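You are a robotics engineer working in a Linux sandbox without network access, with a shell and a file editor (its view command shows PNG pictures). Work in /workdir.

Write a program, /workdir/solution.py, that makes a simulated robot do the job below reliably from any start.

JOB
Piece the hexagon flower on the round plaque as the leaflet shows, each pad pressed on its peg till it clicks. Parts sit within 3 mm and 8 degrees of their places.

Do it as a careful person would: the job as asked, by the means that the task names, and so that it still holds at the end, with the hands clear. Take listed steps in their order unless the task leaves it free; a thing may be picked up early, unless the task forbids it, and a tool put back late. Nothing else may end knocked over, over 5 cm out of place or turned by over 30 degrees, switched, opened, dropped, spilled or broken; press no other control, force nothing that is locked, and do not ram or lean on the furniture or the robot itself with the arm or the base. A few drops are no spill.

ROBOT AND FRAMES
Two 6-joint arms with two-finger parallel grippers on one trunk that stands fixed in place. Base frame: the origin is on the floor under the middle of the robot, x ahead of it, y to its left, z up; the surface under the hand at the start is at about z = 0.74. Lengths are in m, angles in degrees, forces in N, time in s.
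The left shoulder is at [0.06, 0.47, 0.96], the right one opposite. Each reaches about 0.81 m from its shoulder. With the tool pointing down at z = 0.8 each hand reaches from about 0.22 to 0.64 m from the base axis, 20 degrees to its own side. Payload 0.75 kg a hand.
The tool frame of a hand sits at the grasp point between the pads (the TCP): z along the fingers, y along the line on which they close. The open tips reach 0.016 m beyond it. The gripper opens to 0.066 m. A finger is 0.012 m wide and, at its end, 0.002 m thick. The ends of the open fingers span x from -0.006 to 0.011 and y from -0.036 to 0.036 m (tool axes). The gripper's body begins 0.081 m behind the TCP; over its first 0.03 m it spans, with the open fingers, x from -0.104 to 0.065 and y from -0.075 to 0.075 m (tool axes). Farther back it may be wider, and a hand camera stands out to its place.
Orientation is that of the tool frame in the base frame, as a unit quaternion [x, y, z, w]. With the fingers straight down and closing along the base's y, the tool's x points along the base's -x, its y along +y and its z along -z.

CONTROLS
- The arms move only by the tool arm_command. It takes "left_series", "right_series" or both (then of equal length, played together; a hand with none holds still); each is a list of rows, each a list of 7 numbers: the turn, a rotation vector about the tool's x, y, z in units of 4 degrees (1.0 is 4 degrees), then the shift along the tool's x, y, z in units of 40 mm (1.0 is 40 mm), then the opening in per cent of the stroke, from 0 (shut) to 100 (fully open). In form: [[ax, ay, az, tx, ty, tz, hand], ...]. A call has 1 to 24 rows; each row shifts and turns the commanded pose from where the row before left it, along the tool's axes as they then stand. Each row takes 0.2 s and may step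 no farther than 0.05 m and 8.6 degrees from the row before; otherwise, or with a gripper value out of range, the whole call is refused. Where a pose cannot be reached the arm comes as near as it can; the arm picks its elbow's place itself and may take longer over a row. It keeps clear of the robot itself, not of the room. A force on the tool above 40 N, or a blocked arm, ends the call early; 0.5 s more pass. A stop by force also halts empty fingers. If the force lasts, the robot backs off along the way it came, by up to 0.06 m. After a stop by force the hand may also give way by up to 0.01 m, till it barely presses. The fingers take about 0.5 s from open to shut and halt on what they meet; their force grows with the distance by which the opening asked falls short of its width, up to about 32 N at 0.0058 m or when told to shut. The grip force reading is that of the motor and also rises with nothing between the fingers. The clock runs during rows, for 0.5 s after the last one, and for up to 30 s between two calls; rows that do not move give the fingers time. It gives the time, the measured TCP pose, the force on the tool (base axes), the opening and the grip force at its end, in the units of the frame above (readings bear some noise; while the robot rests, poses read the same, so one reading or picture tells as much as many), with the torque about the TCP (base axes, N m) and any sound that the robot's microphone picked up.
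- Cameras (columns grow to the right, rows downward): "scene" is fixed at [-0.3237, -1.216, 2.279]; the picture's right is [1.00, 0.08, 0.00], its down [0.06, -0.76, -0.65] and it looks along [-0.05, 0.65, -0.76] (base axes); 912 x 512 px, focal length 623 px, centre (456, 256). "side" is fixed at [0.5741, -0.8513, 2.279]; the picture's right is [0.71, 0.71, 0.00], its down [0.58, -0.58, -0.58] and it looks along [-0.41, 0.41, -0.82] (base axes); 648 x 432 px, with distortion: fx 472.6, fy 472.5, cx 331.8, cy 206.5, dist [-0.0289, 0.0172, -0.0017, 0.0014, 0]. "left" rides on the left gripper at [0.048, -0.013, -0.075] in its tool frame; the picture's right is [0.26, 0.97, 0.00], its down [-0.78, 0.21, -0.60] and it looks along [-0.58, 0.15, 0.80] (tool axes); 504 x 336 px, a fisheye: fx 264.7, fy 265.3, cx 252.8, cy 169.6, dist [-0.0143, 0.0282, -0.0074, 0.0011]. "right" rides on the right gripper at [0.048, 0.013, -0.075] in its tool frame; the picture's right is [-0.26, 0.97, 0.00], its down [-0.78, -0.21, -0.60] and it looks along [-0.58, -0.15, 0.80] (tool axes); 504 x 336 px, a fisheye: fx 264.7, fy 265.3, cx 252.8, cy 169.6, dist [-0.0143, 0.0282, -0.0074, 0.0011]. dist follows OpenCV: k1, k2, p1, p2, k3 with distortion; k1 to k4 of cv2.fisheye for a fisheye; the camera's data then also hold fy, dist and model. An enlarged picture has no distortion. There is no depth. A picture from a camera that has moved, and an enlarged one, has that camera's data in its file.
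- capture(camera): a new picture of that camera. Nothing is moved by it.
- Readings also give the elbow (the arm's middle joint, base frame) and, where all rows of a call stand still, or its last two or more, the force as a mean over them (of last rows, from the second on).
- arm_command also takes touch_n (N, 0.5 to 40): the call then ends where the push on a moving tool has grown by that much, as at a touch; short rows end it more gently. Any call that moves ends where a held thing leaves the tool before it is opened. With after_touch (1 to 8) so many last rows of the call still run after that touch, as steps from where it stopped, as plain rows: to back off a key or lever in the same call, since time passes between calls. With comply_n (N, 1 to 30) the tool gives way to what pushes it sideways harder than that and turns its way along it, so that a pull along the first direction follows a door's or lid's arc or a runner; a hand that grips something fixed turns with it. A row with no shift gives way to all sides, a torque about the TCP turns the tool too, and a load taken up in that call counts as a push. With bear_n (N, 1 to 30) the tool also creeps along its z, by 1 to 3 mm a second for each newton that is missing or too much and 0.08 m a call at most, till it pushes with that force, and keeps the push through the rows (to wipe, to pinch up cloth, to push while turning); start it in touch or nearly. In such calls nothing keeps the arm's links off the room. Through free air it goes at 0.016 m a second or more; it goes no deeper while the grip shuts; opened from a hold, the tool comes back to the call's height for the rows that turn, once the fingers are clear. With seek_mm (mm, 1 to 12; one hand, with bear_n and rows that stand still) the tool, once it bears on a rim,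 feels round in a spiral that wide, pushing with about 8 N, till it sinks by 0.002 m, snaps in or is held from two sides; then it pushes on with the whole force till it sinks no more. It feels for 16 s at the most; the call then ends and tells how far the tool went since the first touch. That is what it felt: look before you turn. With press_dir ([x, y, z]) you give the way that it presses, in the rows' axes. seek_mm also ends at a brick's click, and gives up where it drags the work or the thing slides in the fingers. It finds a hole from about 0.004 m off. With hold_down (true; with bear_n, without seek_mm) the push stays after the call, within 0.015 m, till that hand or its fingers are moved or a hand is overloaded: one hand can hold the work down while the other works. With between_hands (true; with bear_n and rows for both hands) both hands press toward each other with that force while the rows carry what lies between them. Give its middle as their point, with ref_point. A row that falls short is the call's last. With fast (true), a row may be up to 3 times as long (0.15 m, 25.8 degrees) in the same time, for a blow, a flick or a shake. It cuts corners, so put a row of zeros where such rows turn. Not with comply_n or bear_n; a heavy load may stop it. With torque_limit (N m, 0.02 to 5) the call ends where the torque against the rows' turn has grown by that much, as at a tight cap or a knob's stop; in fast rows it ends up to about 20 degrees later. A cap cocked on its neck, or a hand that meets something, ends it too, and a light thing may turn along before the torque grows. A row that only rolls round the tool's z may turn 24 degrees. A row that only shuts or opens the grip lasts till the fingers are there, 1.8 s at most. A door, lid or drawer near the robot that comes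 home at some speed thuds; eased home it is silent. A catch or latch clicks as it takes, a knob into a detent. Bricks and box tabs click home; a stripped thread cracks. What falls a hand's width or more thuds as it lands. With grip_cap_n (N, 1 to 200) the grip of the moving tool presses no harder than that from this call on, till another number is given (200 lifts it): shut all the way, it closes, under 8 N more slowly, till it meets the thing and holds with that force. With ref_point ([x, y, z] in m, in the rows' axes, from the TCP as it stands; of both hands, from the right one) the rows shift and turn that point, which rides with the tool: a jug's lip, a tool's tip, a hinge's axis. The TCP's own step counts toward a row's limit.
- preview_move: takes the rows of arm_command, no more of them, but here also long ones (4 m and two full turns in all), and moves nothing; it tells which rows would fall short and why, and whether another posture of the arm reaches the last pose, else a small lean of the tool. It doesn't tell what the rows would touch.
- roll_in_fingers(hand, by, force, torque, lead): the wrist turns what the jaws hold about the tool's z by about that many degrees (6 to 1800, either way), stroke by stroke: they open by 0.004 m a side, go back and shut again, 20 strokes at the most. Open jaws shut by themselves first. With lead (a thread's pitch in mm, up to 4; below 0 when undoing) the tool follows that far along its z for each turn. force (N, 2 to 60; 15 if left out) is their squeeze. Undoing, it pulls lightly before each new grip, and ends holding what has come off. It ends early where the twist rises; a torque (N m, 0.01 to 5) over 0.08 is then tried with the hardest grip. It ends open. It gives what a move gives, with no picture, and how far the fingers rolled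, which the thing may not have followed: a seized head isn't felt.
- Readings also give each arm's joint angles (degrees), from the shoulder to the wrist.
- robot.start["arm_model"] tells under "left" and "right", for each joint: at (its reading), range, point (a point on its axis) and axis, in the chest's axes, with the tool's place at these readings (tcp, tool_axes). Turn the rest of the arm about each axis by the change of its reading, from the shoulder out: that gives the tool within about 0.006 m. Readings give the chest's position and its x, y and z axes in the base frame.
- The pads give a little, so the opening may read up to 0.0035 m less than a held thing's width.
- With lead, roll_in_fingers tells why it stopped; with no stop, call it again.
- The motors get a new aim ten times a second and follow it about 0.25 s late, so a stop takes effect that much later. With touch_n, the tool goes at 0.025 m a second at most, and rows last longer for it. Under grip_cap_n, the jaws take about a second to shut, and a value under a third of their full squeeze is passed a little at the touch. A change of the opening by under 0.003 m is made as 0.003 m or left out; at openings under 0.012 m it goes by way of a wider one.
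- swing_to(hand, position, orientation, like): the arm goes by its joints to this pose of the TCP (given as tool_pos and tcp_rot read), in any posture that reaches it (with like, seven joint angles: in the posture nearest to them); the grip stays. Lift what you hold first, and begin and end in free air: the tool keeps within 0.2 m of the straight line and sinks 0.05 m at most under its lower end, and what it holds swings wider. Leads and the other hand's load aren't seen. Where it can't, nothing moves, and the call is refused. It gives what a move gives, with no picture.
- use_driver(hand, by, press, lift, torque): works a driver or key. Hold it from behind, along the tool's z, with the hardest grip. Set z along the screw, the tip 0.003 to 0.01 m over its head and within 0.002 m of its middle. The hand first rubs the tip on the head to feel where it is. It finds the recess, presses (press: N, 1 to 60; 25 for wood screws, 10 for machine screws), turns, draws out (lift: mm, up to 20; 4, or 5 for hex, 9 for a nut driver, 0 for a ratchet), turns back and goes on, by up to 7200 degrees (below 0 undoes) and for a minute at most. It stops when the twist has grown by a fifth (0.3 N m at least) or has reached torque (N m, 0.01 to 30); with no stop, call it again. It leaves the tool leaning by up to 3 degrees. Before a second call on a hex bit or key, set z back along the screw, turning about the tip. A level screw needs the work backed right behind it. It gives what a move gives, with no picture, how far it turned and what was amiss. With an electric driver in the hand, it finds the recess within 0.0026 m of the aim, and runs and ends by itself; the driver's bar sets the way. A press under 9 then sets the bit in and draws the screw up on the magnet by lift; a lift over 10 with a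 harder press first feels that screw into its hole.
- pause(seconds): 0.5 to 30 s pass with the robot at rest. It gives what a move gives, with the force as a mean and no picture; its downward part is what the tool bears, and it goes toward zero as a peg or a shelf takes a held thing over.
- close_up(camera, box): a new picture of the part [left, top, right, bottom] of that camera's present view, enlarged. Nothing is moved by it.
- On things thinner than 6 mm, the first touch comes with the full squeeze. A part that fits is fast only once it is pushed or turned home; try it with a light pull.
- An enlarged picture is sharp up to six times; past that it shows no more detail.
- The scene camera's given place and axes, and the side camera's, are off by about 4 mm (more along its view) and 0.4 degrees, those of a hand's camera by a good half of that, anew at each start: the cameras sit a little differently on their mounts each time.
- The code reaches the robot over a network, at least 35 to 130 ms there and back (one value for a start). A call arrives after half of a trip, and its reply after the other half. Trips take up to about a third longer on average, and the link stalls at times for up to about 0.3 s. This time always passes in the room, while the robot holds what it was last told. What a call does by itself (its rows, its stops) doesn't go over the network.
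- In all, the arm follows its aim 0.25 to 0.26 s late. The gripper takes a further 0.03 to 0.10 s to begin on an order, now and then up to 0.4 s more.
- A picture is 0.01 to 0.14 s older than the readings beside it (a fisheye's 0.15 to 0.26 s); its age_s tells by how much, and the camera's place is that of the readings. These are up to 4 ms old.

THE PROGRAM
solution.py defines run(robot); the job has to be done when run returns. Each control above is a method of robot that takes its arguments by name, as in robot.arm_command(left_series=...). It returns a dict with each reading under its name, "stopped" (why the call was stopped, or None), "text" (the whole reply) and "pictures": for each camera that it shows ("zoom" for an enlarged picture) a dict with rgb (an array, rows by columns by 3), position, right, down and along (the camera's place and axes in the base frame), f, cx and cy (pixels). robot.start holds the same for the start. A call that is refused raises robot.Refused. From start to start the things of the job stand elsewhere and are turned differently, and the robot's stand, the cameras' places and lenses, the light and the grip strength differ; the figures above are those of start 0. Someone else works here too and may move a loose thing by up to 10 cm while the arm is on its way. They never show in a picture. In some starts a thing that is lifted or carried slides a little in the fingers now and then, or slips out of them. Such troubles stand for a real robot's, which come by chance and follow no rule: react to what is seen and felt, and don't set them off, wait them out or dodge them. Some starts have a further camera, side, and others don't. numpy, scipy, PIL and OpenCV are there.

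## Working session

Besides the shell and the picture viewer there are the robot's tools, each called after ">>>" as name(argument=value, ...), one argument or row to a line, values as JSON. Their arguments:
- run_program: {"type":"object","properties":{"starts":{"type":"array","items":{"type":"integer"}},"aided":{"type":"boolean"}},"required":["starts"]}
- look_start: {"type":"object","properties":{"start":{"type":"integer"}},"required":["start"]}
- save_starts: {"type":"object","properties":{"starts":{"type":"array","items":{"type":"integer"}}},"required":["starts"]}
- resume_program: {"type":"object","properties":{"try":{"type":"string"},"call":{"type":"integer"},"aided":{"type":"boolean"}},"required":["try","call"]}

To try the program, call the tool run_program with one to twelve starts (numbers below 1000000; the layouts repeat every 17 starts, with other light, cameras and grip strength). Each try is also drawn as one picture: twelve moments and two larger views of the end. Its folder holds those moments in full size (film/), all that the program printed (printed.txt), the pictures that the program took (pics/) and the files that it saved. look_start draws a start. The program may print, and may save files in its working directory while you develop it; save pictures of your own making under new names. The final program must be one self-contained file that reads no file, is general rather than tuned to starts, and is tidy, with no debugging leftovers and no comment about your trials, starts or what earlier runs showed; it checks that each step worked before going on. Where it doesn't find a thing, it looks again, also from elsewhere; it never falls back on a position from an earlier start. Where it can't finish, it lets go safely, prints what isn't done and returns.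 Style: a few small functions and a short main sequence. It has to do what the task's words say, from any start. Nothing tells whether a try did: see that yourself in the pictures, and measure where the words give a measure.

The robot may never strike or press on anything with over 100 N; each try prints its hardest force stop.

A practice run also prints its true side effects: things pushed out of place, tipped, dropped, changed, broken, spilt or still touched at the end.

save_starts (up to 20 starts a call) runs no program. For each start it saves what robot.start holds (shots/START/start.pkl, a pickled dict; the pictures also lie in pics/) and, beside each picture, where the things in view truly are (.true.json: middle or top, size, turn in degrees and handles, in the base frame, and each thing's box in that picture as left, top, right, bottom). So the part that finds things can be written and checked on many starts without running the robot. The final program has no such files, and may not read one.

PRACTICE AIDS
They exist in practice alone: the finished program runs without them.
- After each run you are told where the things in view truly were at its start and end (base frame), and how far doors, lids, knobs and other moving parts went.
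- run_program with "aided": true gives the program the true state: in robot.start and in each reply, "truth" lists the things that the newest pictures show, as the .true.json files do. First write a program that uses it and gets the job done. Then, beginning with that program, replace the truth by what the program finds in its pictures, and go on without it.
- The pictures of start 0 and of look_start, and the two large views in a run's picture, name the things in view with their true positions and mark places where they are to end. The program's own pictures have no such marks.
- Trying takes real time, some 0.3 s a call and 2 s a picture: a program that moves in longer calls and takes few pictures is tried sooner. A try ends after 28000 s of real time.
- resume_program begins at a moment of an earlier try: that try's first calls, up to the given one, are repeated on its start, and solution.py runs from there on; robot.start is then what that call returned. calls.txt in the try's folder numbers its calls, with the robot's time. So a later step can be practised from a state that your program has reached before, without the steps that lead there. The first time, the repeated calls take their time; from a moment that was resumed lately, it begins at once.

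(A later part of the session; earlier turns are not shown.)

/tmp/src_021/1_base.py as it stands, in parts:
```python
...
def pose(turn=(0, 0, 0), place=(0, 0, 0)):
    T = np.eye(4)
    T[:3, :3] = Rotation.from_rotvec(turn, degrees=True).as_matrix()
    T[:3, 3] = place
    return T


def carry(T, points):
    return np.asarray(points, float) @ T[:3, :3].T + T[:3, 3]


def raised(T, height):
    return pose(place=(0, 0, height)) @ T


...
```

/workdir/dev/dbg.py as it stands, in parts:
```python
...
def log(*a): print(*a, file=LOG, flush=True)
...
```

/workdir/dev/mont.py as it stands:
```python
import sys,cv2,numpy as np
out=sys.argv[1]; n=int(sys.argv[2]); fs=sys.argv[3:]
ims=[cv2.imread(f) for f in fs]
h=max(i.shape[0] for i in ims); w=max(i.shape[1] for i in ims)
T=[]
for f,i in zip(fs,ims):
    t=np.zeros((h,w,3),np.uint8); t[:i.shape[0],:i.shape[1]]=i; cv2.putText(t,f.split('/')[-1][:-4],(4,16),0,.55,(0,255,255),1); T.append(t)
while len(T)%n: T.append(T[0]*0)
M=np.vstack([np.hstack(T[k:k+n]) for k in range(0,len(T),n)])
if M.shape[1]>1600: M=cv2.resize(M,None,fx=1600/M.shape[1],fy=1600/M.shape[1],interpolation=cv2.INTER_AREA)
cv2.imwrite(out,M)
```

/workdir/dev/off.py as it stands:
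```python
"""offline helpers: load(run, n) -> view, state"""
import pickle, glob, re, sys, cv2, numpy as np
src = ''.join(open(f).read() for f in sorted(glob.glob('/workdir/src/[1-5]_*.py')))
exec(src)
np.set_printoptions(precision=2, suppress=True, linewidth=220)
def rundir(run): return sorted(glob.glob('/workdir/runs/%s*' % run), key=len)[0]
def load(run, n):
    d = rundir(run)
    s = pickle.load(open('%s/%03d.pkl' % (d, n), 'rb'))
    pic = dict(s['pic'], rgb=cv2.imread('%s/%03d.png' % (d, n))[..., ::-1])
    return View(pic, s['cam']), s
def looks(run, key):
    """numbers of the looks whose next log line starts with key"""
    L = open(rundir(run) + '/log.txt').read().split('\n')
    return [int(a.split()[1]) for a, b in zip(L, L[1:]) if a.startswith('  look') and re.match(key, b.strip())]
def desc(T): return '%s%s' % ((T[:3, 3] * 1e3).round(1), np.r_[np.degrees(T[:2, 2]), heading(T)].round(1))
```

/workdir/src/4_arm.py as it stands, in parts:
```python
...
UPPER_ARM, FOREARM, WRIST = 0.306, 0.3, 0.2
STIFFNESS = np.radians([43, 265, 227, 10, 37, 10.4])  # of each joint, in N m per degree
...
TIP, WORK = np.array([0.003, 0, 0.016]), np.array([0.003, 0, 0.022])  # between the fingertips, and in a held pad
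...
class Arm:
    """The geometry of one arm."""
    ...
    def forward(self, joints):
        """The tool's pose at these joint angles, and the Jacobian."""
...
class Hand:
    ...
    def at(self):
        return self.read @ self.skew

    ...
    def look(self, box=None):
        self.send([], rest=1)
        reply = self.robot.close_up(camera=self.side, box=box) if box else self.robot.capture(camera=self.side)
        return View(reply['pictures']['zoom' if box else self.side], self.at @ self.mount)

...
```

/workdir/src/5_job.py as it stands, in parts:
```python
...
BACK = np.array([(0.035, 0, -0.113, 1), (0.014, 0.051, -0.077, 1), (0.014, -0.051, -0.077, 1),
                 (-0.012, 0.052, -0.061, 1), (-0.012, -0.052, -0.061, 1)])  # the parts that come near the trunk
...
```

```bash
cd /workdir
ls runs/021_start100/film; grep -h "!!" runs/021_start*/log.txt | grep -v "heard: snap" | cut -c1-150 | sort | uniq -c | sort -rn | awk '{$1="";print}' | head -30; echo; grep -H -A3 -B3 "RECOVER" runs/021_start*/log.txt | cut -c1-210; grep -c UNSEEN runs/021_start*/log.txt | tr '\n' ' '
```

```text
00_0s.png
01_55s.png
02_106s.png
03_154s.png
04_225s.png
05_333s.png
06_418s.png
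07_582s.png
08_797s.png
09_986s.png
10_1152s.png
11_1327s.png
 !! sag [-4.9 -8.8 23.9]
 !! sag [-4.6 -9.9 24.3]
 !! sag [-4.5 -7.2 21.4]
 !! sag [-4.3 -6.1 23.6]
 !! sag [-3.4 -8.6 23. ]
 !! sag [-3.4 -8. 22.9]
 !! sag [-3.3 -7.5 20.1]
 !! sag [-3. -8.8 18.7]
 !! sag [-2.6 -8.7 21.2]
 !! sag [-2.1 -8.3 20.5]
 !! sag [-2.1 -7.4 21. ]
 !! sag [-2. -8.5 21.9]
 !! sag [-1.8 -8.6 20.1]
 !! sag [-1.6 -7.6 19.6]
 !! sag [-1.5 -7.6 20.6]
 !! sag [-1.1 -6.2 19.4]
 !! sag [-0.4 -4.4 21.7]
 !! sag [-0.3 -8.5 20.4]
 !! sag [-0.1 -8.9 18.7]
 !! sag [ 8.1 4. 19.1]
 !! sag [ 7.9 0.6 18.4]
 !! sag [ 6. -2. 20.5]
 !! sag [ 3.9 -4.5 19.6]
 !! sag [ 3.7 4.9 20.3]
 !! sag [ 3.3 -7.1 19.2]
 !! sag [ 3.1 -3.6 21.4]
 !! sag [ 3.1 -1.2 19.9]
 !! sag [ 2.3 -8.2 18.6]
 !! sag [ 2.3 -6.3 20. ]
 !! sag [ 2. -1.5 20.6]

runs/021_start100/log.txt-    pad 47 [479.5 397.7 761. ][ 0.  -0.  78.7] moved [2.9 5.3 2.1]
runs/021_start100/log.txt-      settle n=1 [ 1.  -1.  -0.2] 0.5 deg  
runs/021_start100/log.txt-  look 027 left t=230 real=802 q [ 10.  28. 101.   1.  50.  -3.] skew [-0.5  0.9  0. ]
runs/021_start100/log.txt:RECOVER Mishap('a red pad is not where it was') pic 27 width 0.0365
runs/021_start100/log.txt-  look 028 left t=235 real=807 q [-12.   0. 114.   1.  91.  -1.] skew [-0.4  0.9 -0.2]
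runs/021_start100/log.txt-  look 029 left t=245 real=840 q [  6.  -1. 114.  -1.  90.   1.] skew [1.5 2.  0.7]
runs/021_start100/log.txt-  look 030 left t=250 real=849 q [ 22.  -1. 114.   0.  90.   0.] skew [0.4 2.2 0.2]
--
runs/021_start102/log.txt-    pad 44 [220.6 -74.8 759.6][  0.    0.  -51.4] moved [0.4 1.9 0.2]
runs/021_start102/log.txt-      settle n=3 [ -0.6   1.7 -11.1] 0.5 deg  F4.9,-2.8 F1.8,-8.0 1.8,-11.1
runs/021_start102/log.txt-      lower False 1.1,6.4 1.5,6.8 2.5,5.9
runs/021_start102/log.txt:RECOVER Mishap('the left hand does not get to the knob') pic 52 width 0.0366
runs/021_start102/log.txt-PLAN left red [220.6 -74.8 759.6][  0.    0.  -51.4] tilt 10 cost 2.6 site 6 
runs/021_start102/log.txt-      !! sag [-1.5 -7.6 20.6]
runs/021_start102/log.txt-  look 053 left t=469 real=1224 q [68. 52. 48.  9. 81. 91.] skew [1.2 0.1 0.2]
--
runs/021_start104/log.txt-    pad 44 [311.2 447.1 760.2][-0.   0.  -9.8] moved [ 1.1  4.1 -0.9]
runs/021_start104/log.txt-      settle n=1 [ 1.4 -0.6 -0.4] 0.5 deg  
runs/021_start104/log.txt-  look 062 left t=586 real=1445 q [  4.   6. 140.   2.  35.  22.] skew [-0.3 -1.2  0. ]
runs/021_start104/log.txt:RECOVER Mishap('a white pad is not where it was') pic 62 width 0.0365
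runs/021_start104/log.txt-  look 063 left t=590 real=1450 q [-12.   1. 114.   1.  92.  -1.] skew [-1.4 -1.  -0.7]
runs/021_start104/log.txt-  look 064 left t=594 real=1462 q [  5.   0. 114.   0.  91.  -0.] skew [ 0.7 -0.4  0.3]
runs/021_start104/log.txt-  look 065 left t=599 real=1470 q [ 21.   0. 114.   0.  92.  -1.] skew [-0.3 -1.5 -0.1]
--
runs/021_start105/log.txt-    SEATED 3 [0.  0.  0.2][ 0.2  0.1 -0.8]
runs/021_start105/log.txt-PLAN right red [ 361.8 -225.3  760.2][0.2 0.7 0.3] tilt 8 cost 0.9 site 5 
runs/021_start105/log.txt-  look 031 right t=263 real=853 q [ 37.  13. 118.   6.  42. -28.] skew [-1.5 -0.1  0.2]
runs/021_start105/log.txt:RECOVER Mishap('a red pad is not where it was') pic 31 width 0.0366
runs/021_start105/log.txt-  look 032 right t=269 real=860 q [-11.  -0. 114.  -0.  91.  -1.] skew [-2.1  0.6 -1. ]
runs/021_start105/log.txt-  look 033 right t=274 real=869 q [  6.  -0. 114.  -0.  90.   1.] skew [-1.7  0.8 -0.8]
runs/021_start105/log.txt-  look 034 right t=277 real=876 q [ 23.  -0. 114.  -1.  90.   2.] skew [-2.3  0.9 -1.1]
--
runs/021_start110/log.txt-    pad 49 [298.8 280.  759.7][-0.  -0.   2.9] moved [-2.4  3.4 -4.1]
runs/021_start110/log.txt-      settle n=1 [ 0.1 -1.  -1.3] 0.5 deg  
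runs/021_start110/log.txt-  look 062 left t=609 real=1542 q [ 39.  14. 128.  -0.  40.  12.] skew [ 0.7 -1.7  0. ]
runs/021_start110/log.txt:RECOVER Mishap('a white pad is not where it was') pic 62 width 0.0365
runs/021_start110/log.txt-  look 063 left t=615 real=1549 q [-12.   1. 113.   1.  93.  -0.] skew [ 0.6 -1.8  0.3]
runs/021_start110/log.txt-  look 064 left t=620 real=1566 q [  5.   1. 113.   0.  93.  -0.] skew [ 0.6 -1.8  0.3]
runs/021_start110/log.txt-  look 065 left t=625 real=1576 q [ 22.   1. 113.   0.  93.   0.] skew [ 0.6 -1.8  0.3]
runs/021_start100/log.txt:0 runs/021_start101/log.txt:0 runs/021_start102/log.txt:0 runs/021_start103/log.txt:0 runs/021_start104/log.txt:0 runs/021_start105/log.txt:0 runs/021_start106/log.txt:0 runs/021_start107/log.txt:0 runs/021_start108/log.txt:0 runs/021_start109/log.txt:0 runs/021_start110/log.txt:0 runs/021_start111/log.txt:0 
```

View /workdir/runs/021_start100/film.png

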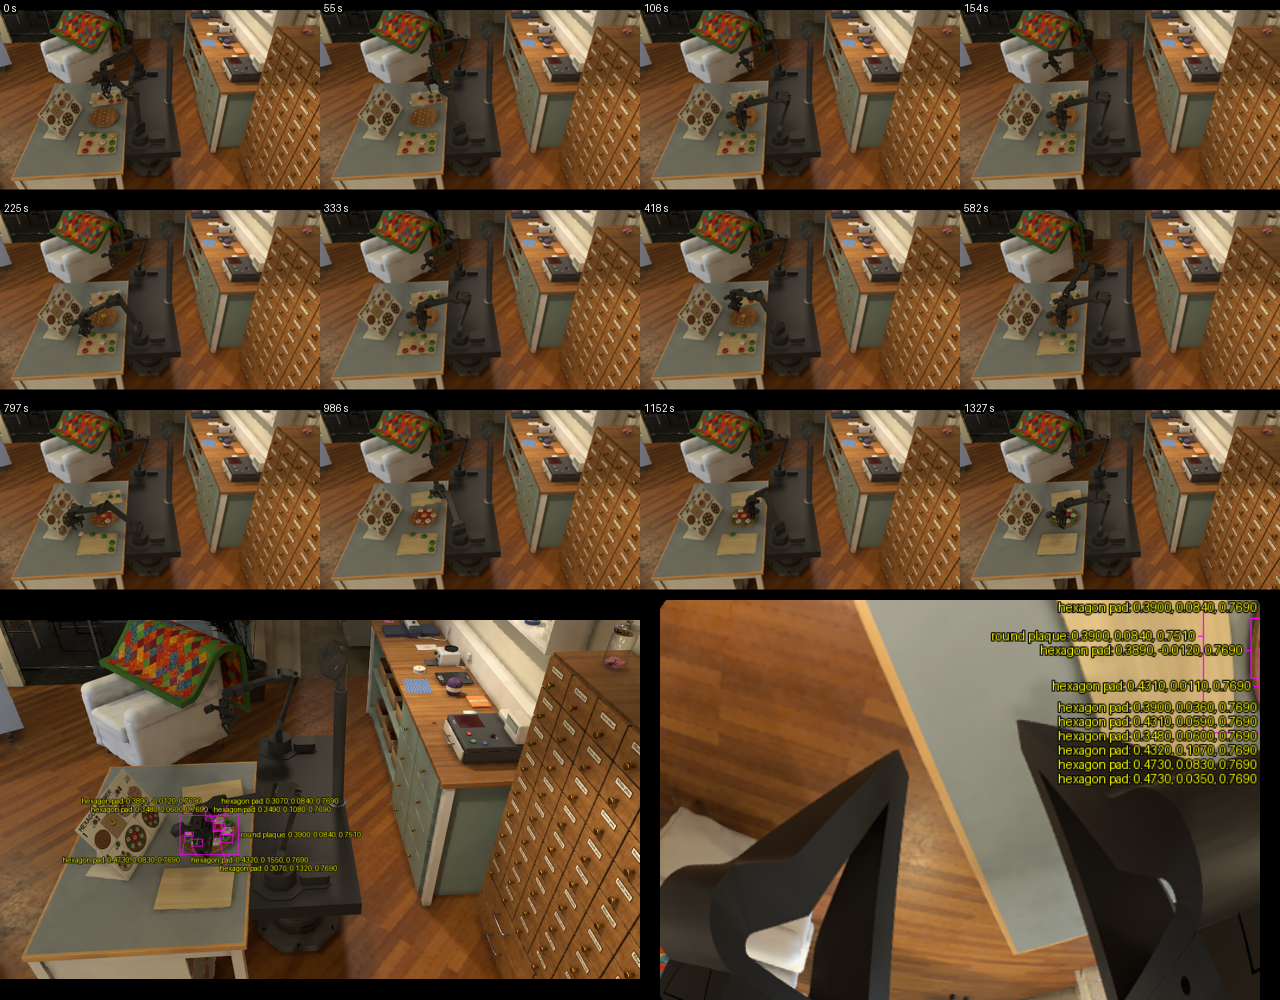

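```bash
cd /workdir; python3 dev/mont.py v/a.png 4 $(for d in runs/021_start*; do ls $d/[0-9][0-9][0-9].png | tail -1; done); python3 dev/mont.py v/b.png 4 runs/021_start100/026.png runs/021_start100/027.png runs/021_start104/061.png runs/021_start104/062.png runs/021_start110/061.png runs/021_start110/062.png runs/021_start105/031.png
python3 - <<'EOF'
import re,glob,numpy as np
S=[]
for d in sorted(glob.glob('/workdir/runs/021_start*')):
    s=[[float(x) for x in re.findall(r'-?\d+\.?\d*', l)] for l in open(d+'/log.txt') if 'SEATED' in l]
    s=np.array(s); print(d[-3:], len(s), 'max xy %.1f z %.1f turn %.1f' % (np.hypot(s[:,1],s[:,2]).max(), abs(s[:,3]).max(), abs(s[:,6]).max()))
EOF
```

```text
100 19 max xy 0.4 z 0.8 turn 2.1
101 19 max xy 0.5 z 1.0 turn 1.5
102 19 max xy 0.5 z 0.8 turn 3.7
103 19 max xy 0.4 z 0.9 turn 0.7
104 19 max xy 0.4 z 0.8 turn 1.4
105 19 max xy 0.5 z 0.8 turn 0.9
106 19 max xy 0.5 z 1.1 turn 1.5
107 19 max xy 0.3 z 0.9 turn 1.5
108 19 max xy 0.5 z 0.9 turn 1.1
109 19 max xy 0.3 z 0.9 turn 1.1
110 19 max xy 0.6 z 1.0 turn 0.9
111 19 max xy 0.6 z 0.9 turn 1.4
```

View /workdir/v/a.png

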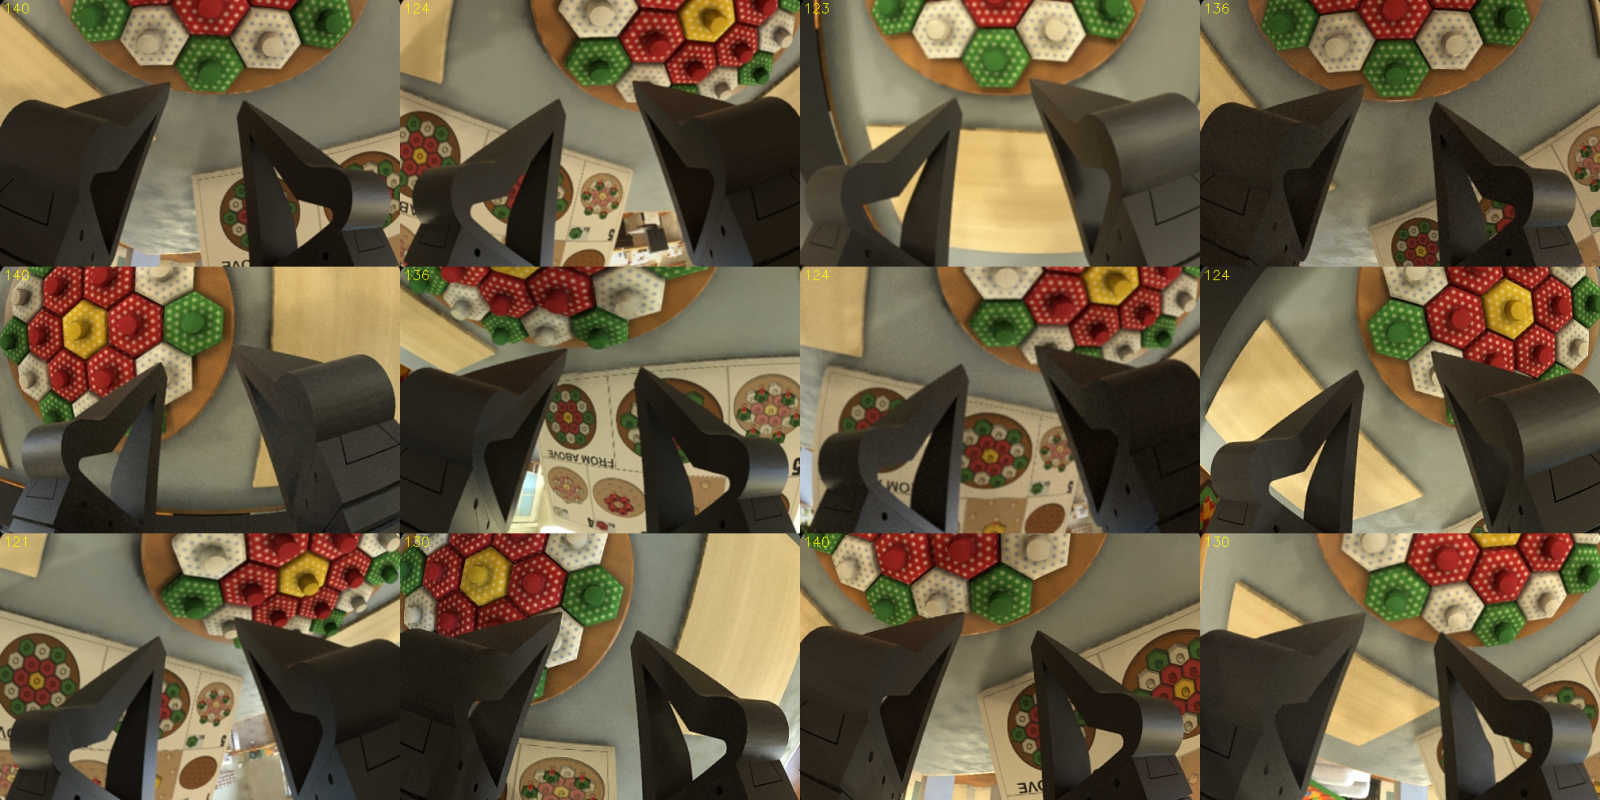

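View /workdir/v/b.png

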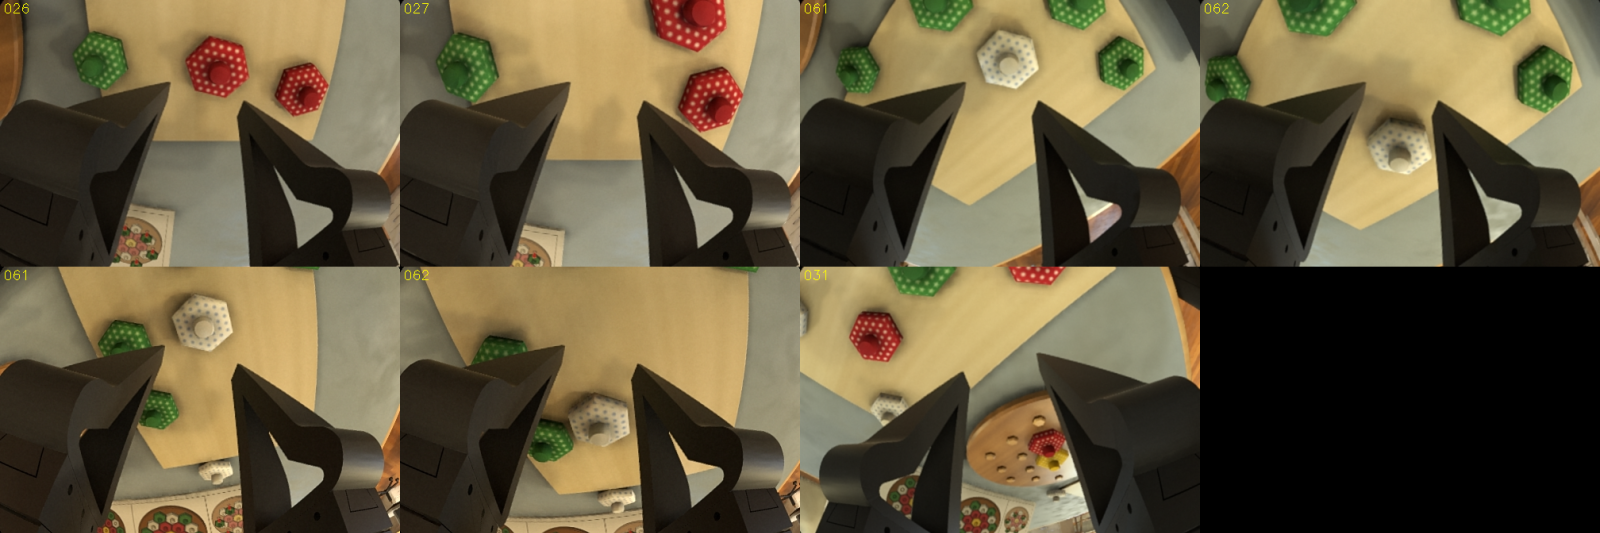

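```bash
cd /workdir; python3 - <<'EOF'
import re,glob,numpy as np
np.set_printoptions(precision=1, suppress=True, linewidth=200)
num = lambda s: [float(x) for x in re.findall(r'-?\d+\.?\d*', s)]
R={'take':[], 'put':[]}; F=[]
for d in sorted(glob.glob('/workdir/runs/021_start*')):
    L=[l.rstrip() for l in open(d+'/log.txt') if '!!' not in l]
    for i,l in enumerate(L):
        if l.startswith('  look'): look=l
        if l.startswith('      settle') and L[i+1].startswith('  look'):
            k='take' if L[i-1].startswith('    pad') else 'put' if L[i-1].startswith('    held') else None
            if k: R[k].append((num(l)[3], d[-3:], look[:75], l.strip()))
        if l.startswith('    PRESS False'): F.append((d[-3:], look[:70], [x.strip()[:150] for x in L[i-4:i+3] if x.strip().startswith(('settle','lower','PERCH','before'))]))
for k,v in R.items():
    z=np.array([x[0] for x in v]); print(k,len(z),np.percentile(z,[0,1,5,25,50,75,100]))
    for x in sorted(v)[:6]: print('   ',*x[1:])
for f in F: print(f[0],f[1]); [print('      ',x) for x in f[2]]
EOF
```

```text
take 251 [-6.2 -2.4 -1.6 -0.8 -0.2  0.3  2.9]
    108   look 084 left t=796 real=1791 q [66. 43. 71.  3. 38. -8.] skew [-0.5 -1.7 settle n=4 [-0.7  1.8 -6.2] 1.2 deg  3.9,4.6 2.1,2.2 2.8,-5.4 1.9,-6.2
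    108   look 061 left t=565 real=1403 q [23. 48. 55.  1. 71. -9.] skew [-0.5 -1.7 settle n=2 [-1.1  1.  -2.8] 0.3 deg
    100   look 106 left t=983 real=2190 q [ 70.  41.  73.   6.  39. -11.] skew [-1. settle n=2 [-1.2  0.9 -2.4] 1.2 deg
    111   look 064 left t=575 real=1439 q [ 19.  19. 106.  -3.  52.  24.] skew [-3. settle n=1 [-1.  -0.8 -2.4] 0.8 deg
    109   look 080 left t=761 real=1753 q [ 61.  40.  71.   0.  62. -10.] skew [ 0. settle n=2 [-0.8  0.1 -2.3] 0.5 deg
    101   look 120 right t=1276 real=2602 q [ 42.  15. 115. -25.  44.  81.] skew [- settle n=3 [-1.8 -1.2 -2.2] 0.6 deg
put 242 [-11.5  -6.7  -3.1  -1.2  -0.4   0.3   3.3]
    106   look 076 right t=767 real=1786 q [51. 49. 52. -8. 72. 25.] skew [-4.3  4. settle n=3 [ -0.8  -0.6 -11.5] 0.3 deg  4.8,5.3 F2.7,-8.8 1.0,-11.5
    110   look 105 right t=982 real=2243 q [48. 47. 56. -1. 70.  2.] skew [-0.7  0. settle n=3 [-1.2 -2.3 -9.9] 0.5 deg  4.8,1.2 F2.8,-9.4 2.6,-9.9
    106   look 048 right t=473 real=1270 q [ 56.  44.  61.   2.  64. -32.] skew [-4 settle n=2 [-1.4 -1.3 -7.5] 0.5 deg  5.7,5.3 F1.9,-7.5
    101   look 051 right t=517 real=1333 q [52. 44. 63. -8. 62. 28.] skew [-2.  -0. settle n=2 [-1.2  0.1 -5.5] 0.5 deg  4.5,3.5 F1.2,-5.5
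    100   look 133 right t=1240 real=2595 q [58. 50. 50. -7. 80. 57.] skew [-3.   4 settle n=2 [-0.3 -1.3 -5.1] 0.3 deg  F2.4,-2.9 1.4,-5.1
    105   look 094 right t=816 real=1829 q [ 57.  44.  62.  -9.  78. -66.] skew [-0 settle n=2 [ 0.6  0.7 -4.9] 0.1 deg  3.1,-4.7 0.9,-4.9
101   look 034 left t=323 real=993 q [ 48.  48.  65. -11.  62.  47.] skew 
       settle n=6 [ -0.8  -0.1 -11.6] 0.7 deg  2.0,-1.5 F4.5,-10.0 F3.7,-9.8 1.8,-10.0 2.0,-10.3 0.8,-11.6
       lower False 0.7,4.6 1.0,4.5 1.1,4.5
       lower False 1.0,4.4 0.9,4.9 1.1,5.0
       lower False 1.7,4.8 1.0,5.4 1.1,5.4
       PERCH seen off [-2.8 -0.   4.5] turn [ 0.2 -0.7  0. ] plaque moved [-0.3 -0.9  0.4]
101   look 072 right t=746 real=1743 q [47. 58. 46. -9. 68. 26.] skew [-1.
       settle n=2 [ -0.4  -0.8 -11.8] 0.3 deg  F3.0,-10.3 0.9,-11.8
       lower False 0.4,4.3 0.6,4.6 0.7,4.5
       lower False 0.6,3.9 0.5,3.9 0.6,3.9
       lower False 1.4,3.6 2.0,6.4 3.1,6.0
       PERCH seen off [-0.8  0.3  6.2] turn [ 1.8 -2.9  0.4] plaque moved [-0.7 -0.5 -0.3]
101   look 085 left t=880 real=1989 q [44. 53. 59. -2. 39. -5.] skew [ 3.2
       settle n=2 [-0.8  0.2 -8.8] 0.3 deg  F6.4,-5.4 F0.9,-8.8
       lower False 0.6,6.2 0.7,6.3 1.9,6.6
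       lower False 0.8,5.9 1.2,6.6 1.5,7.2
       lower False 0.4,6.3 1.6,7.6 1.7,6.7
       PERCH seen off [0.5 3.  6.2] turn [-1.1 -1.2 -0.4] plaque moved [-1.3  0.  -0.6]
102   look 119 right t=1096 real=2290 q [ 55.  56.  48.   9.  72. 129.] sk
       settle n=3 [ -0.9  -0.1 -10.7] 0.6 deg  0.9,0.5 F1.2,-10.6 0.9,-10.7
       lower False 0.7,5.2 1.2,5.0 1.6,4.8
       lower False 0.9,5.1 1.6,5.3 1.5,5.1
       lower False 0.4,5.3 1.9,5.6 1.4,5.6
       PERCH seen off [-1.7 -0.5  5.9] turn [-0.6 -0.2  0.2] plaque moved [ 0.6 -0.6 -0.3]
103   look 096 left t=937 real=1970 q [47. 45. 70. -1. 67.  2.] skew [ 0.1
       before 31 N: off [-1.3  1.7  2.3] F [5.7, -8.5, 12.5]
       before 35 N: off [-1.5  1.8  1.2] F [8.3, -9.3, 17.3]
       before 39 N: off [-1.5  1.9  1. ] F [0.4, -0.2, 18.5]
       before 34 N: off [-1.5  1.9  0.9] F [4.5, -5.5, 20.8]
       PERCH seen off [-1.2  0.9  3.6] turn [-2.8 -2.3  0.5] plaque moved [-0.6  0.4 -0.5]
106   look 069 right t=690 real=1635 q [ 63.  53.  54.  -3.  66. -23.] ske
       settle n=3 [ -0.5  -1.  -10.3] 1.2 deg  F1.3,-8.7 1.7,-10.4 1.1,-10.3
       lower False 0.7,6.1 1.5,5.5 1.6,5.1
       lower False 1.2,5.3 1.4,5.3 1.8,5.5
       lower False 1.2,5.2 1.5,5.3 0.9,5.2
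       PERCH seen off [-0.3 -1.9  5.6] turn [-2.8  0.3 -0.3] plaque moved [-0.4  0.5  0.2]
106   look 082 left t=836 real=1908 q [ 44.  48.  70.   7.  33. -13.] skew
       settle n=4 [-1.1 -0.1 -1.9] 0.2 deg
       lower False 1.8,9.1 2.4,8.9 2.0,6.3 1.9,6.2 1.4,6.2 1.5,6.1
       lower False 2.1,6.1 2.1,6.2 1.7,6.1
       lower False 2.2,6.1 2.2,6.1 2.2,6.2
       PERCH seen off [ 0.9 -2.3  6.3] turn [ 0.2 -0.8  0.2] plaque moved [-0.1  0.2 -0.2]
106   look 115 left t=1185 real=2467 q [ 41.  54.  53.  -1.  63. -10.] ske
       settle n=2 [ -0.9   0.5 -11.7] 0.8 deg  F1.7,-11.4 1.0,-11.7
       lower False 1.3,4.4 1.2,4.4 1.2,4.4
       lower False 0.7,4.2 1.2,4.8 1.3,4.7
       lower False 0.7,4.4 1.4,4.8 1.4,4.7
       PERCH seen off [-0.8  1.4  5.1] turn [ 1.2  1.  -0. ] plaque moved [-0.2  0.2 -0.5]
107   look 044 right t=391 real=1113 q [60. 57. 48. -7. 76. 21.] skew [-5.
       settle n=2 [ -0.2  -0.3 -10.9] 0.6 deg  F3.4,-10.2 0.4,-10.9
       lower False 1.4,4.7 1.3,4.7 1.1,4.5
       lower False 0.2,4.2 0.9,4.3 0.9,4.3
       lower False 0.5,3.6 0.7,3.7 0.5,3.8
       PERCH seen off [-1.9 -0.9  5.7] turn [ 0.5 -1.  -0.1] plaque moved [-0.3  0.4 -0.6]
107   look 087 right t=817 real=1857 q [ 72.  59.  43.  -6.  75. -12.] ske
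       settle n=3 [ 0.7 -0.8 -5.4] 0.8 deg  2.1,0.4 3.3,-4.3 1.1,-5.4
       lower True 1.2,10.0 2.7,9.5 1.5,4.0 0.9,2.3
       before 8 N: off [-0.9  0.2  2.3] F [3.4, 7.0, 6.8]
       before 15 N: off [-1.   0.1  1.9] F [-2.4, -11.1, 11.7]
       PERCH seen off [-1.1  0.6  2.6] turn [ 2.2 -1.1  0.5] plaque moved [-0.2  0.4  0.3]
107   look 090 right t=843 real=1922 q [ 71.  59.  44.  -6.  75. -13.] ske
       settle n=2 [-0.5 -0.1 -8.1] 0.3 deg  F2.3,-7.2 0.5,-8.1
       lower False 1.0,7.9 0.4,5.8 1.1,5.7 1.4,4.9 1.3,4.7
       lower False 0.3,4.3 0.4,4.2 0.6,4.0
       lower False 1.1,4.1 1.1,4.1 1.0,4.0
       PERCH seen off [ 0.4 -0.2  5.8] turn [6.  2.4 0.7] plaque moved [-0.5  0.2 -0.7]
108   look 092 left t=872 real=1924 q [39. 48. 65. -0. 71. 50.] skew [ 1.3
       settle n=3 [ -0.   -0.4 -10.2] 0.2 deg  F3.8,-10.1 1.0,-10.4 0.4,-10.2
       lower False 1.4,6.1 1.0,5.6 1.2,5.6
       lower False 0.5,5.4 1.4,5.6 1.6,5.7
       lower False 0.7,5.6 1.4,5.7 1.4,5.6
       PERCH seen off [-0.1 -0.8  7.1] turn [ 1.3 -2.9  0. ] plaque moved [ 0.1  0.3 -0.1]
109   look 067 left t=623 real=1520 q [35. 37. 85.  2. 53. -8.] skew [ 0.5
       settle n=4 [ -0.8   0.4 -10.1] 0.6 deg  F2.7,-8.4 1.0,-10.1 1.8,-10.4 0.9,-10.1
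       lower False 2.7,6.5 2.8,6.5 2.1,6.3
       lower False 0.6,4.9 1.0,4.9 0.7,4.7
       lower False 1.0,5.2 1.4,5.2 1.2,5.0
       PERCH seen off [-0.7  1.   4.6] turn [-0.2  0.3  0. ] plaque moved [-0.1  0.   0.3]
110   look 106 right t=990 real=2255 q [47. 53. 56.  0. 62.  0.] skew [-0.
       settle n=1 [ 0.  -0.1 -3.1] 0.5 deg
       lower False 2.0,13.1 2.0,13.1 1.3,12.9
       lower False 1.4,12.0 0.8,11.8 1.5,11.8
       lower False 1.0,12.7 1.3,12.8 2.5,11.8
       PERCH seen off [ 0.5  0.5 11.4] turn [ 0.7  0.4 -0.4] plaque moved [ 0.2 -0.4 -0.3]
```

```bash
cd /workdir; grep -H "!!" runs/021_start*/log.txt | grep -v -e "heard: snap'\]" -e "!! sag" | cut -c1-330; grep -A16 "look 087" runs/021_start107/log.txt | cut -c1-220; grep -h "before 3[59]" runs/021_start*/log.txt | wc -l
```

```text
runs/021_start107/log.txt:      !! 828.1 ["right hand out of reach, approached as far as the arm can: row 2 (row 2: the arm would meet the robot's body; short by 0.007 m and 1.0 degrees)"] F [3.1, 0.7, 15.6]
runs/021_start107/log.txt:      !! push given up 15 [3.1, 0.7, 15.6]
runs/021_start107/log.txt:      !! push given up 15 [-2.0, -10.0, 18.2]
  look 087 right t=817 real=1857 q [ 72.  59.  43.  -6.  75. -12.] skew [-4.4 -4.2  0.6]
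    plaque [344.7  54.2 755.8][  0.    0.  -50.1] moved [ 1.7 -0.2  1. ] support 130 
    held 21 [ 3.9  0.3 17.2][  -5.6   -1.7 -135.2] change [ 0.   0.1 -0.1][-0.1 -0.2  0.1]
      settle n=3 [ 0.7 -0.8 -5.4] 0.8 deg  2.1,0.4 3.3,-4.3 1.1,-5.4
      lower True 1.2,10.0 2.7,9.5 1.5,4.0 0.9,2.3
      before 8 N: off [-0.9  0.2  2.3] F [3.4, 7.0, 6.8]
      before 15 N: off [-1.   0.1  1.9] F [-2.4, -11.1, 11.7]
      !! 828.1 ["right hand out of reach, approached as far as the arm can: row 2 (row 2: the arm would meet the robot's body; short by 0.007 m and 1.0 degrees)"] F [3.1, 0.7, 15.6]
      !! push given up 15 [3.1, 0.7, 15.6]
    PRESS False off [-1.2  0.8  2.3]
  look 088 right t=830 real=1887 q [ 72.  61.  43.  -7.  74. -11.] skew [-4.4 -4.2  0.6]
    PERCH seen off [-1.1  0.6  2.6] turn [ 2.2 -1.1  0.5] plaque moved [-0.2  0.4  0.3]
  look 089 right t=835 real=1899 q [ 72.  55.  42.  -7.  80. -12.] skew [-4.5 -4.2  0.6]
    plaque [343.4  52.4 755.8][  0.    0.  -49.4] moved [-1.3 -1.8  0.1] support 177 
    held 21 [ 4.   0.3 16.9][  -5.8   -1.4 -135. ] change [-0.1 -0.1  0.3][-0.1  0.3 -0.3]
      settle n=2 [ 0.7  0.5 -0.9] 0.5 deg  
  look 090 right t=843 real=1922 q [ 71.  59.  44.  -6.  75. -13.] skew [-4.3 -4.6  0.5]
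2
```

```bash
cd /workdir; grep -B9 "look 087" runs/021_start107/log.txt | cut -c1-200; echo ...; grep -A42 "look 090" runs/021_start107/log.txt | tail -34 | cut -c1-220; grep -l "meet the robot" runs/01[357]_start*/log.txt runs/021_start*/log.txt; grep -h "meet the robot" runs/01[57]_start*/log.txt | cut -c1-200
```

```text
  look 085 right t=796 real=1824 q [ 25.  18. 121.  -2.  37. -23.] skew [-2.9 -4.7  0.4]
    pad 41 [ 389.5 -324.5  758.4][ 0.  -0.   4.7] moved [ 0.2 -0.7  0.1]
      settle n=1 [-0.   1.2  1.6] 0.3 deg  
      lower True 0.3,15.1 0.2,11.0 0.2,7.7 2.6,3.4 1.7,0.9
      settle n=1 [ 0.7  0.6 -0.7] 1.3 deg  
  look 086 right t=809 real=1840 q [ 70.  49.  52.  -3.  75. -14.] skew [-5.5 -4.7  0.5]
    plaque [343.   54.3 754.8][  0.    0.  -50.2] moved [ 5.4  5.6 -1.7] support 190 
    held 19 [ 4.   0.3 17. ][  -5.8   -1.6 -135.1] change [-0.8 -0.4  1.5][-0.4 -2.7  0.3]
      settle n=2 [0.1 1.8 0. ] 0.4 deg  
  look 087 right t=817 real=1857 q [ 72.  59.  43.  -6.  75. -12.] skew [-4.4 -4.2  0.6]
...
    PERCH seen off [ 0.4 -0.2  5.8] turn [6.  2.4 0.7] plaque moved [-0.5  0.2 -0.7]
  look 092 right t=866 real=1975 q [ 71.  53.  46.  -4.  79. -15.] skew [-4.2 -4.6  0.4]
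    plaque [342.6  50.5 755.1][ -0.   -0.  -48.5] moved [-1.1 -1.6 -0.9] support 185 
    held 22 [ 3.8  0.  17.6][  -6.    -0.3 -134.5] change [ 0.1 -0.   0.1][ 0.  -1.1  0.2]
      settle n=2 [-0.6 -0.1 -1.7] 0.6 deg  
  look 093 right t=873 real=1993 q [ 71.  58.  45.  -4.  75. -15.] skew [-4.2 -4.6  0.4]
    plaque [343.3  50.5 755.4][ -0.   -0.  -48.2] moved [0.8 0.  0.3] support 122 
    held 17 [ 3.9  0.3 17. ][  -4.6   -1.2 -135.1] change [-0.3  0.   0.6][-0.4 -1.6  0.6]
      settle n=3 [ 0.7 -1.1 -2.8] 0.5 deg  
      lower True 3.5,13.1 1.4,10.3 1.5,6.2 0.6,3.5 0.6,3.0
      before 8 N: off [-0.3  0.6  3. ] F [-2.2, -6.9, 6.9]
      before 15 N: off [-0.3  0.4  2.4] F [-1.2, -7.4, 13.2]
      !! 885.4 ["right hand out of reach, approached as far as the arm can: row 2 (row 2: the arm would meet the robot's body; short by 0.003 m and 0.0 degrees)", 'heard: snap'] F [-2.0, -10.0, 18.2]
      !! push given up 15 [-2.0, -10.0, 18.2]
    PRESS True off [-0.3 -0.2  1.3]
  look 094 right t=890 real=2020 q [ 71.  55.  43.  -6.  81. -14.] skew [-4.3 -4.4  0.4]
    plaque [343.1  50.7 756.4][  0.    0.  -48.6] moved [-0.3  0.2  1. ] support 191 
    SEATED 8 [-0.1  0.2 -0.1][-0.4  1.4 -1.1]
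PLAN left green [386.4 260.6 756.8][ 0.5 -0.9 -1.3] tilt 0 cost 0.1 site 16 
  look 095 left t=902 real=2033 q [ 33.  18. 109.  -1.  53.   3.] skew [0.9 1.  0. ]
    pad 47 [387.3 257.2 759.4][ 0.  -0.  -1.6] moved [ 1.  -3.4  2.7]
      settle n=1 [ 0.1 -0.4 -0.2] 0.5 deg  
  look 096 left t=905 real=2038 q [ 33.  24. 110.  -1.  46.   2.] skew [1.1 1.  0. ]
    pad 45 [387.2 257.4 759. ][ 0.  -0.  -1.7] moved [-0.1  0.2 -0.4]
      settle n=2 [ 0.  -0.9 -0.3] 0.5 deg  
      lower True 0.8,13.3 2.3,8.6 0.9,4.5 1.3,2.1
      settle n=3 [-0.8 -0.4 -0.9] 0.2 deg  
  look 097 left t=918 real=2055 q [48. 46. 58. -1. 76. -4.] skew [1.6 0.4 0. ]
    plaque [333.5  49.  760. ][  0.    0.  -50.7] moved [-0.5 -3.8 -0.5] support 109 
    held 20 [ 3.1  0.  16.6][  0.5   1.5 147.9] change [-0.   0.1  1.4][0.3 1.6 2.1]
      settle n=1 [-0.2 -0.4 -0.4] 0.1 deg  
  look 098 left t=923 real=2064 q [49. 50. 60. -2. 70. -3.] skew [0.8 0.9 0. ]
    plaque [333.3  48.9 760.2][  0.    0.  -50.8] moved [-0.2 -0.2  0.2] support 84 
    held 23 [ 3.2  0.  16.9][ -2.2   0.8 147.6] change [-0.1  0.1 -0.3][ 2.  -2.   0.3]
runs/013_start0/log.txt
runs/013_start5/log.txt
runs/015_start22/log.txt
runs/021_start107/log.txt
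      !! 919.1 ["right hand out of reach, approached as far as the arm can: row 2 (row 2: the arm would meet the robot's body; short by 0.005 m and 1.0 degrees)"] F [1.9, 4.6, 17.3]
```

```bash
cd /workdir; export OMP_NUM_THREADS=1 OPENBLAS_NUM_THREADS=1; cat > dev/near.py <<'EOF'
exec(open('/workdir/dev/off.py').read())
import os
st = pickle.load(open('/workdir/shots/3/start.pkl', 'rb'))
arms = {s: Arm(st['arm_model'][s], st['chest position']) for s in ('left', 'right')}
num = lambda s: [float(x) for x in re.findall(r'-?\d+\.?\d*', s)]
rows = []
for d in sorted(sum((glob.glob('/workdir/runs/%s_start*' % r) for r in sys.argv[1:]), [])):
    L = open(d + '/log.txt').read().split('\n'); top = 0; body = False
    for l in L:
        if l.startswith('  look'): look = l; top = 0; body = False
        if l.startswith('      before'): top = max(top, num(l)[0])
        if 'meet the robot' in l: body = True
        if l.startswith('    PRESS') and top:
            n, side = int(look.split()[1]), look.split()[2]; q = np.array(num(look.split(' q ')[1])[:6]); skew = num(look.split('skew')[1])
            s = pickle.load(open('%s/%03d.pkl' % (d, n), 'rb')); at = raised(s['at'], -0.022); read = at @ inv(pose(skew))
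            now, Jc = arms[side].forward(q)
            tq = Jc.T @ np.r_[0, 0, -top, np.cross(at[:3, :3] @ TIP, [0, 0, -top])]
            cmd = arms[side].forward(q + tq / STIFFNESS)[0] @ inv(now) @ read
            b = lambda T: 1e3 * (T @ BACK.T)[0].min()
            rows.append((b(cmd), b(at), os.path.basename(d), n, side, top, body, q, cmd[:3, 3] * 1e3, carry(cmd, (0, 0, -WRIST)) * 1e3, (cmd @ BACK.T)[0].argmin()))
for r in sorted(rows, key=lambda r: r[0])[:25]: print('cmd %.0f at %.0f' % r[:2], *r[2:7], r[7].astype(int), r[8].astype(int), r[9].astype(int), r[10])
EOF
python3 dev/near.py 013 015 016 017 021; cat dev/e_body.py | head -60
```

```text
cmd 184 at 194 013_start5 131 right 15.0 True [ 71  49  62  -4  70 -44] [237  30 758] [233  44 957] 3
cmd 198 at 209 015_start22 104 right 15.0 True [ 72  62  38  -6  79 -13] [254  77 751] [241  88 951] 1
cmd 198 at 210 021_start107 87 right 15.0 True [ 72  59  43  -6  75 -12] [254  75 752] [242  80 952] 1
cmd 200 at 210 021_start107 93 right 15.0 True [ 71  58  45  -4  75 -15] [254  68 753] [245  75 952] 1
cmd 200 at 210 015_start22 107 right 15.0 False [ 72  60  41  -5  78 -15] [255  72 753] [245  82 952] 1
cmd 201 at 211 013_start0 135 left 15.0 False [ 62  22 114 -16  50 -58] [255 170 775] [235 138 971] 4
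cmd 204 at 213 013_start5 108 right 15.0 False [ 70  55  51  -2  68 -14] [259  70 751] [250  63 951] 1
cmd 204 at 215 021_start107 118 left 15.0 False [ 65  26 105 -14  51 -66] [254 125 771] [232 100 968] 4
cmd 205 at 209 015_start22 132 left 21.0 False [ 67  33  91   4  54 -92] [232  54 764] [243  49 964] 4
cmd 205 at 212 021_start107 113 left 21.0 False [  69   33   91   -1   53 -101] [225  49 761] [226  44 961] 4
cmd 212 at 218 015_start22 137 left 8.0 False [ 64  26 107 -14  49 -68] [261 125 777] [235 105 974] 4
cmd 213 at 216 021_start102 81 right 21.0 False [69 52 58  5 49 -8] [269  90 743] [260  42 937] 1
cmd 213 at 216 015_start17 79 right 21.0 False [69 52 57  5 50 -9] [269  88 743] [260  42 937] 1
cmd 213 at 220 021_start102 109 left 15.0 False [ 60  25 108 -10  57 -51] [266 166 776] [262 125 971] 4
cmd 213 at 226 015_start22 72 right 21.0 False [ 68  46  69  -5  68 -61] [261  -6 752] [259  17 951] 3
cmd 214 at 216 013_start0 91 right 21.0 False [69 52 58  6 49 -9] [269  89 741] [261  40 935] 1
cmd 214 at 226 013_start5 81 right 15.0 False [ 68  45  70  -7  67 -60] [264  -6 761] [256  14 959] 3
cmd 215 at 221 013_start5 143 left 8.0 False [ 64  26 107 -14  49 -70] [263 125 777] [237 106 974] 4
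cmd 215 at 226 016_start18 158 right 21.0 False [70 59 47 -1 47 -4] [276 124 725] [252  65 915] 1
cmd 216 at 224 021_start107 72 right 8.0 False [ 68  45  71  -7  66 -59] [267   0 770] [254  15 969] 3
cmd 220 at 225 015_start17 134 right 31.0 False [ 67  55  51   3  69 -38] [271  45 732] [278  48 932] 3
cmd 222 at 223 013_start0 143 right 21.0 False [ 67  54  51   5  69 -41] [273  54 750] [281  48 950] 3
cmd 224 at 228 015_start17 129 left 15.0 False [ 54  21 114   2  47 -80] [266 177 775] [278 171 975] 4
cmd 224 at 237 013_start7 122 left 21.0 False [ 53  19 118 -15  49 -53] [278 224 770] [271 186 966] 4
cmd 227 at 237 013_start5 136 left 21.0 False [66 46 68 -3 58  0] [283 -19 752] [273 -11 952] 2

import pickle
def run(robot):
    job = Job(robot); out = []
    for hand in job.hands:
        job.park(hand)
    def rows(path):
        ways = [gap(np.eye(4), inv(A) @ B) for A, B in zip(path, path[1:])]
        return [np.r_[np.degrees(way[3:]) / 4, way[:3] / 0.04, 55].tolist() for way in ways]
    for hand in job.hands:
        s = np.sign(hand.arm.shoulder[1])
        for y in (-0.08, 0.1, 0.25, 0.45):
            for tilt in (-10, 0, 10, 20):
                for turn in range(-120, 121, 30):
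                    place = np.array([0.32, s * y, 0.763])
                    yaw = hand.arm.bearing(place) + turn
                    Ts = [tool(place - [0.008 * k, 0, 0], yaw, tilt) for k in range(22)]
                    try:
                        r = robot.preview_move(**{hand.side + '_series': rows([hand.aim, tool(place + [0, 0, 0.1], hand.arm.bearing(place), 0)] + Ts)})
                        text = r['text']
                    except robot.Refused as e:
                        text = 'REFUSED ' + str(e)
                    out.append((hand.side, y, tilt, turn, Ts, text))
    pickle.dump(out, open('body.pkl', 'wb'))
    print(out[0][-1][:600]); print(out[5][-1][:600])
```

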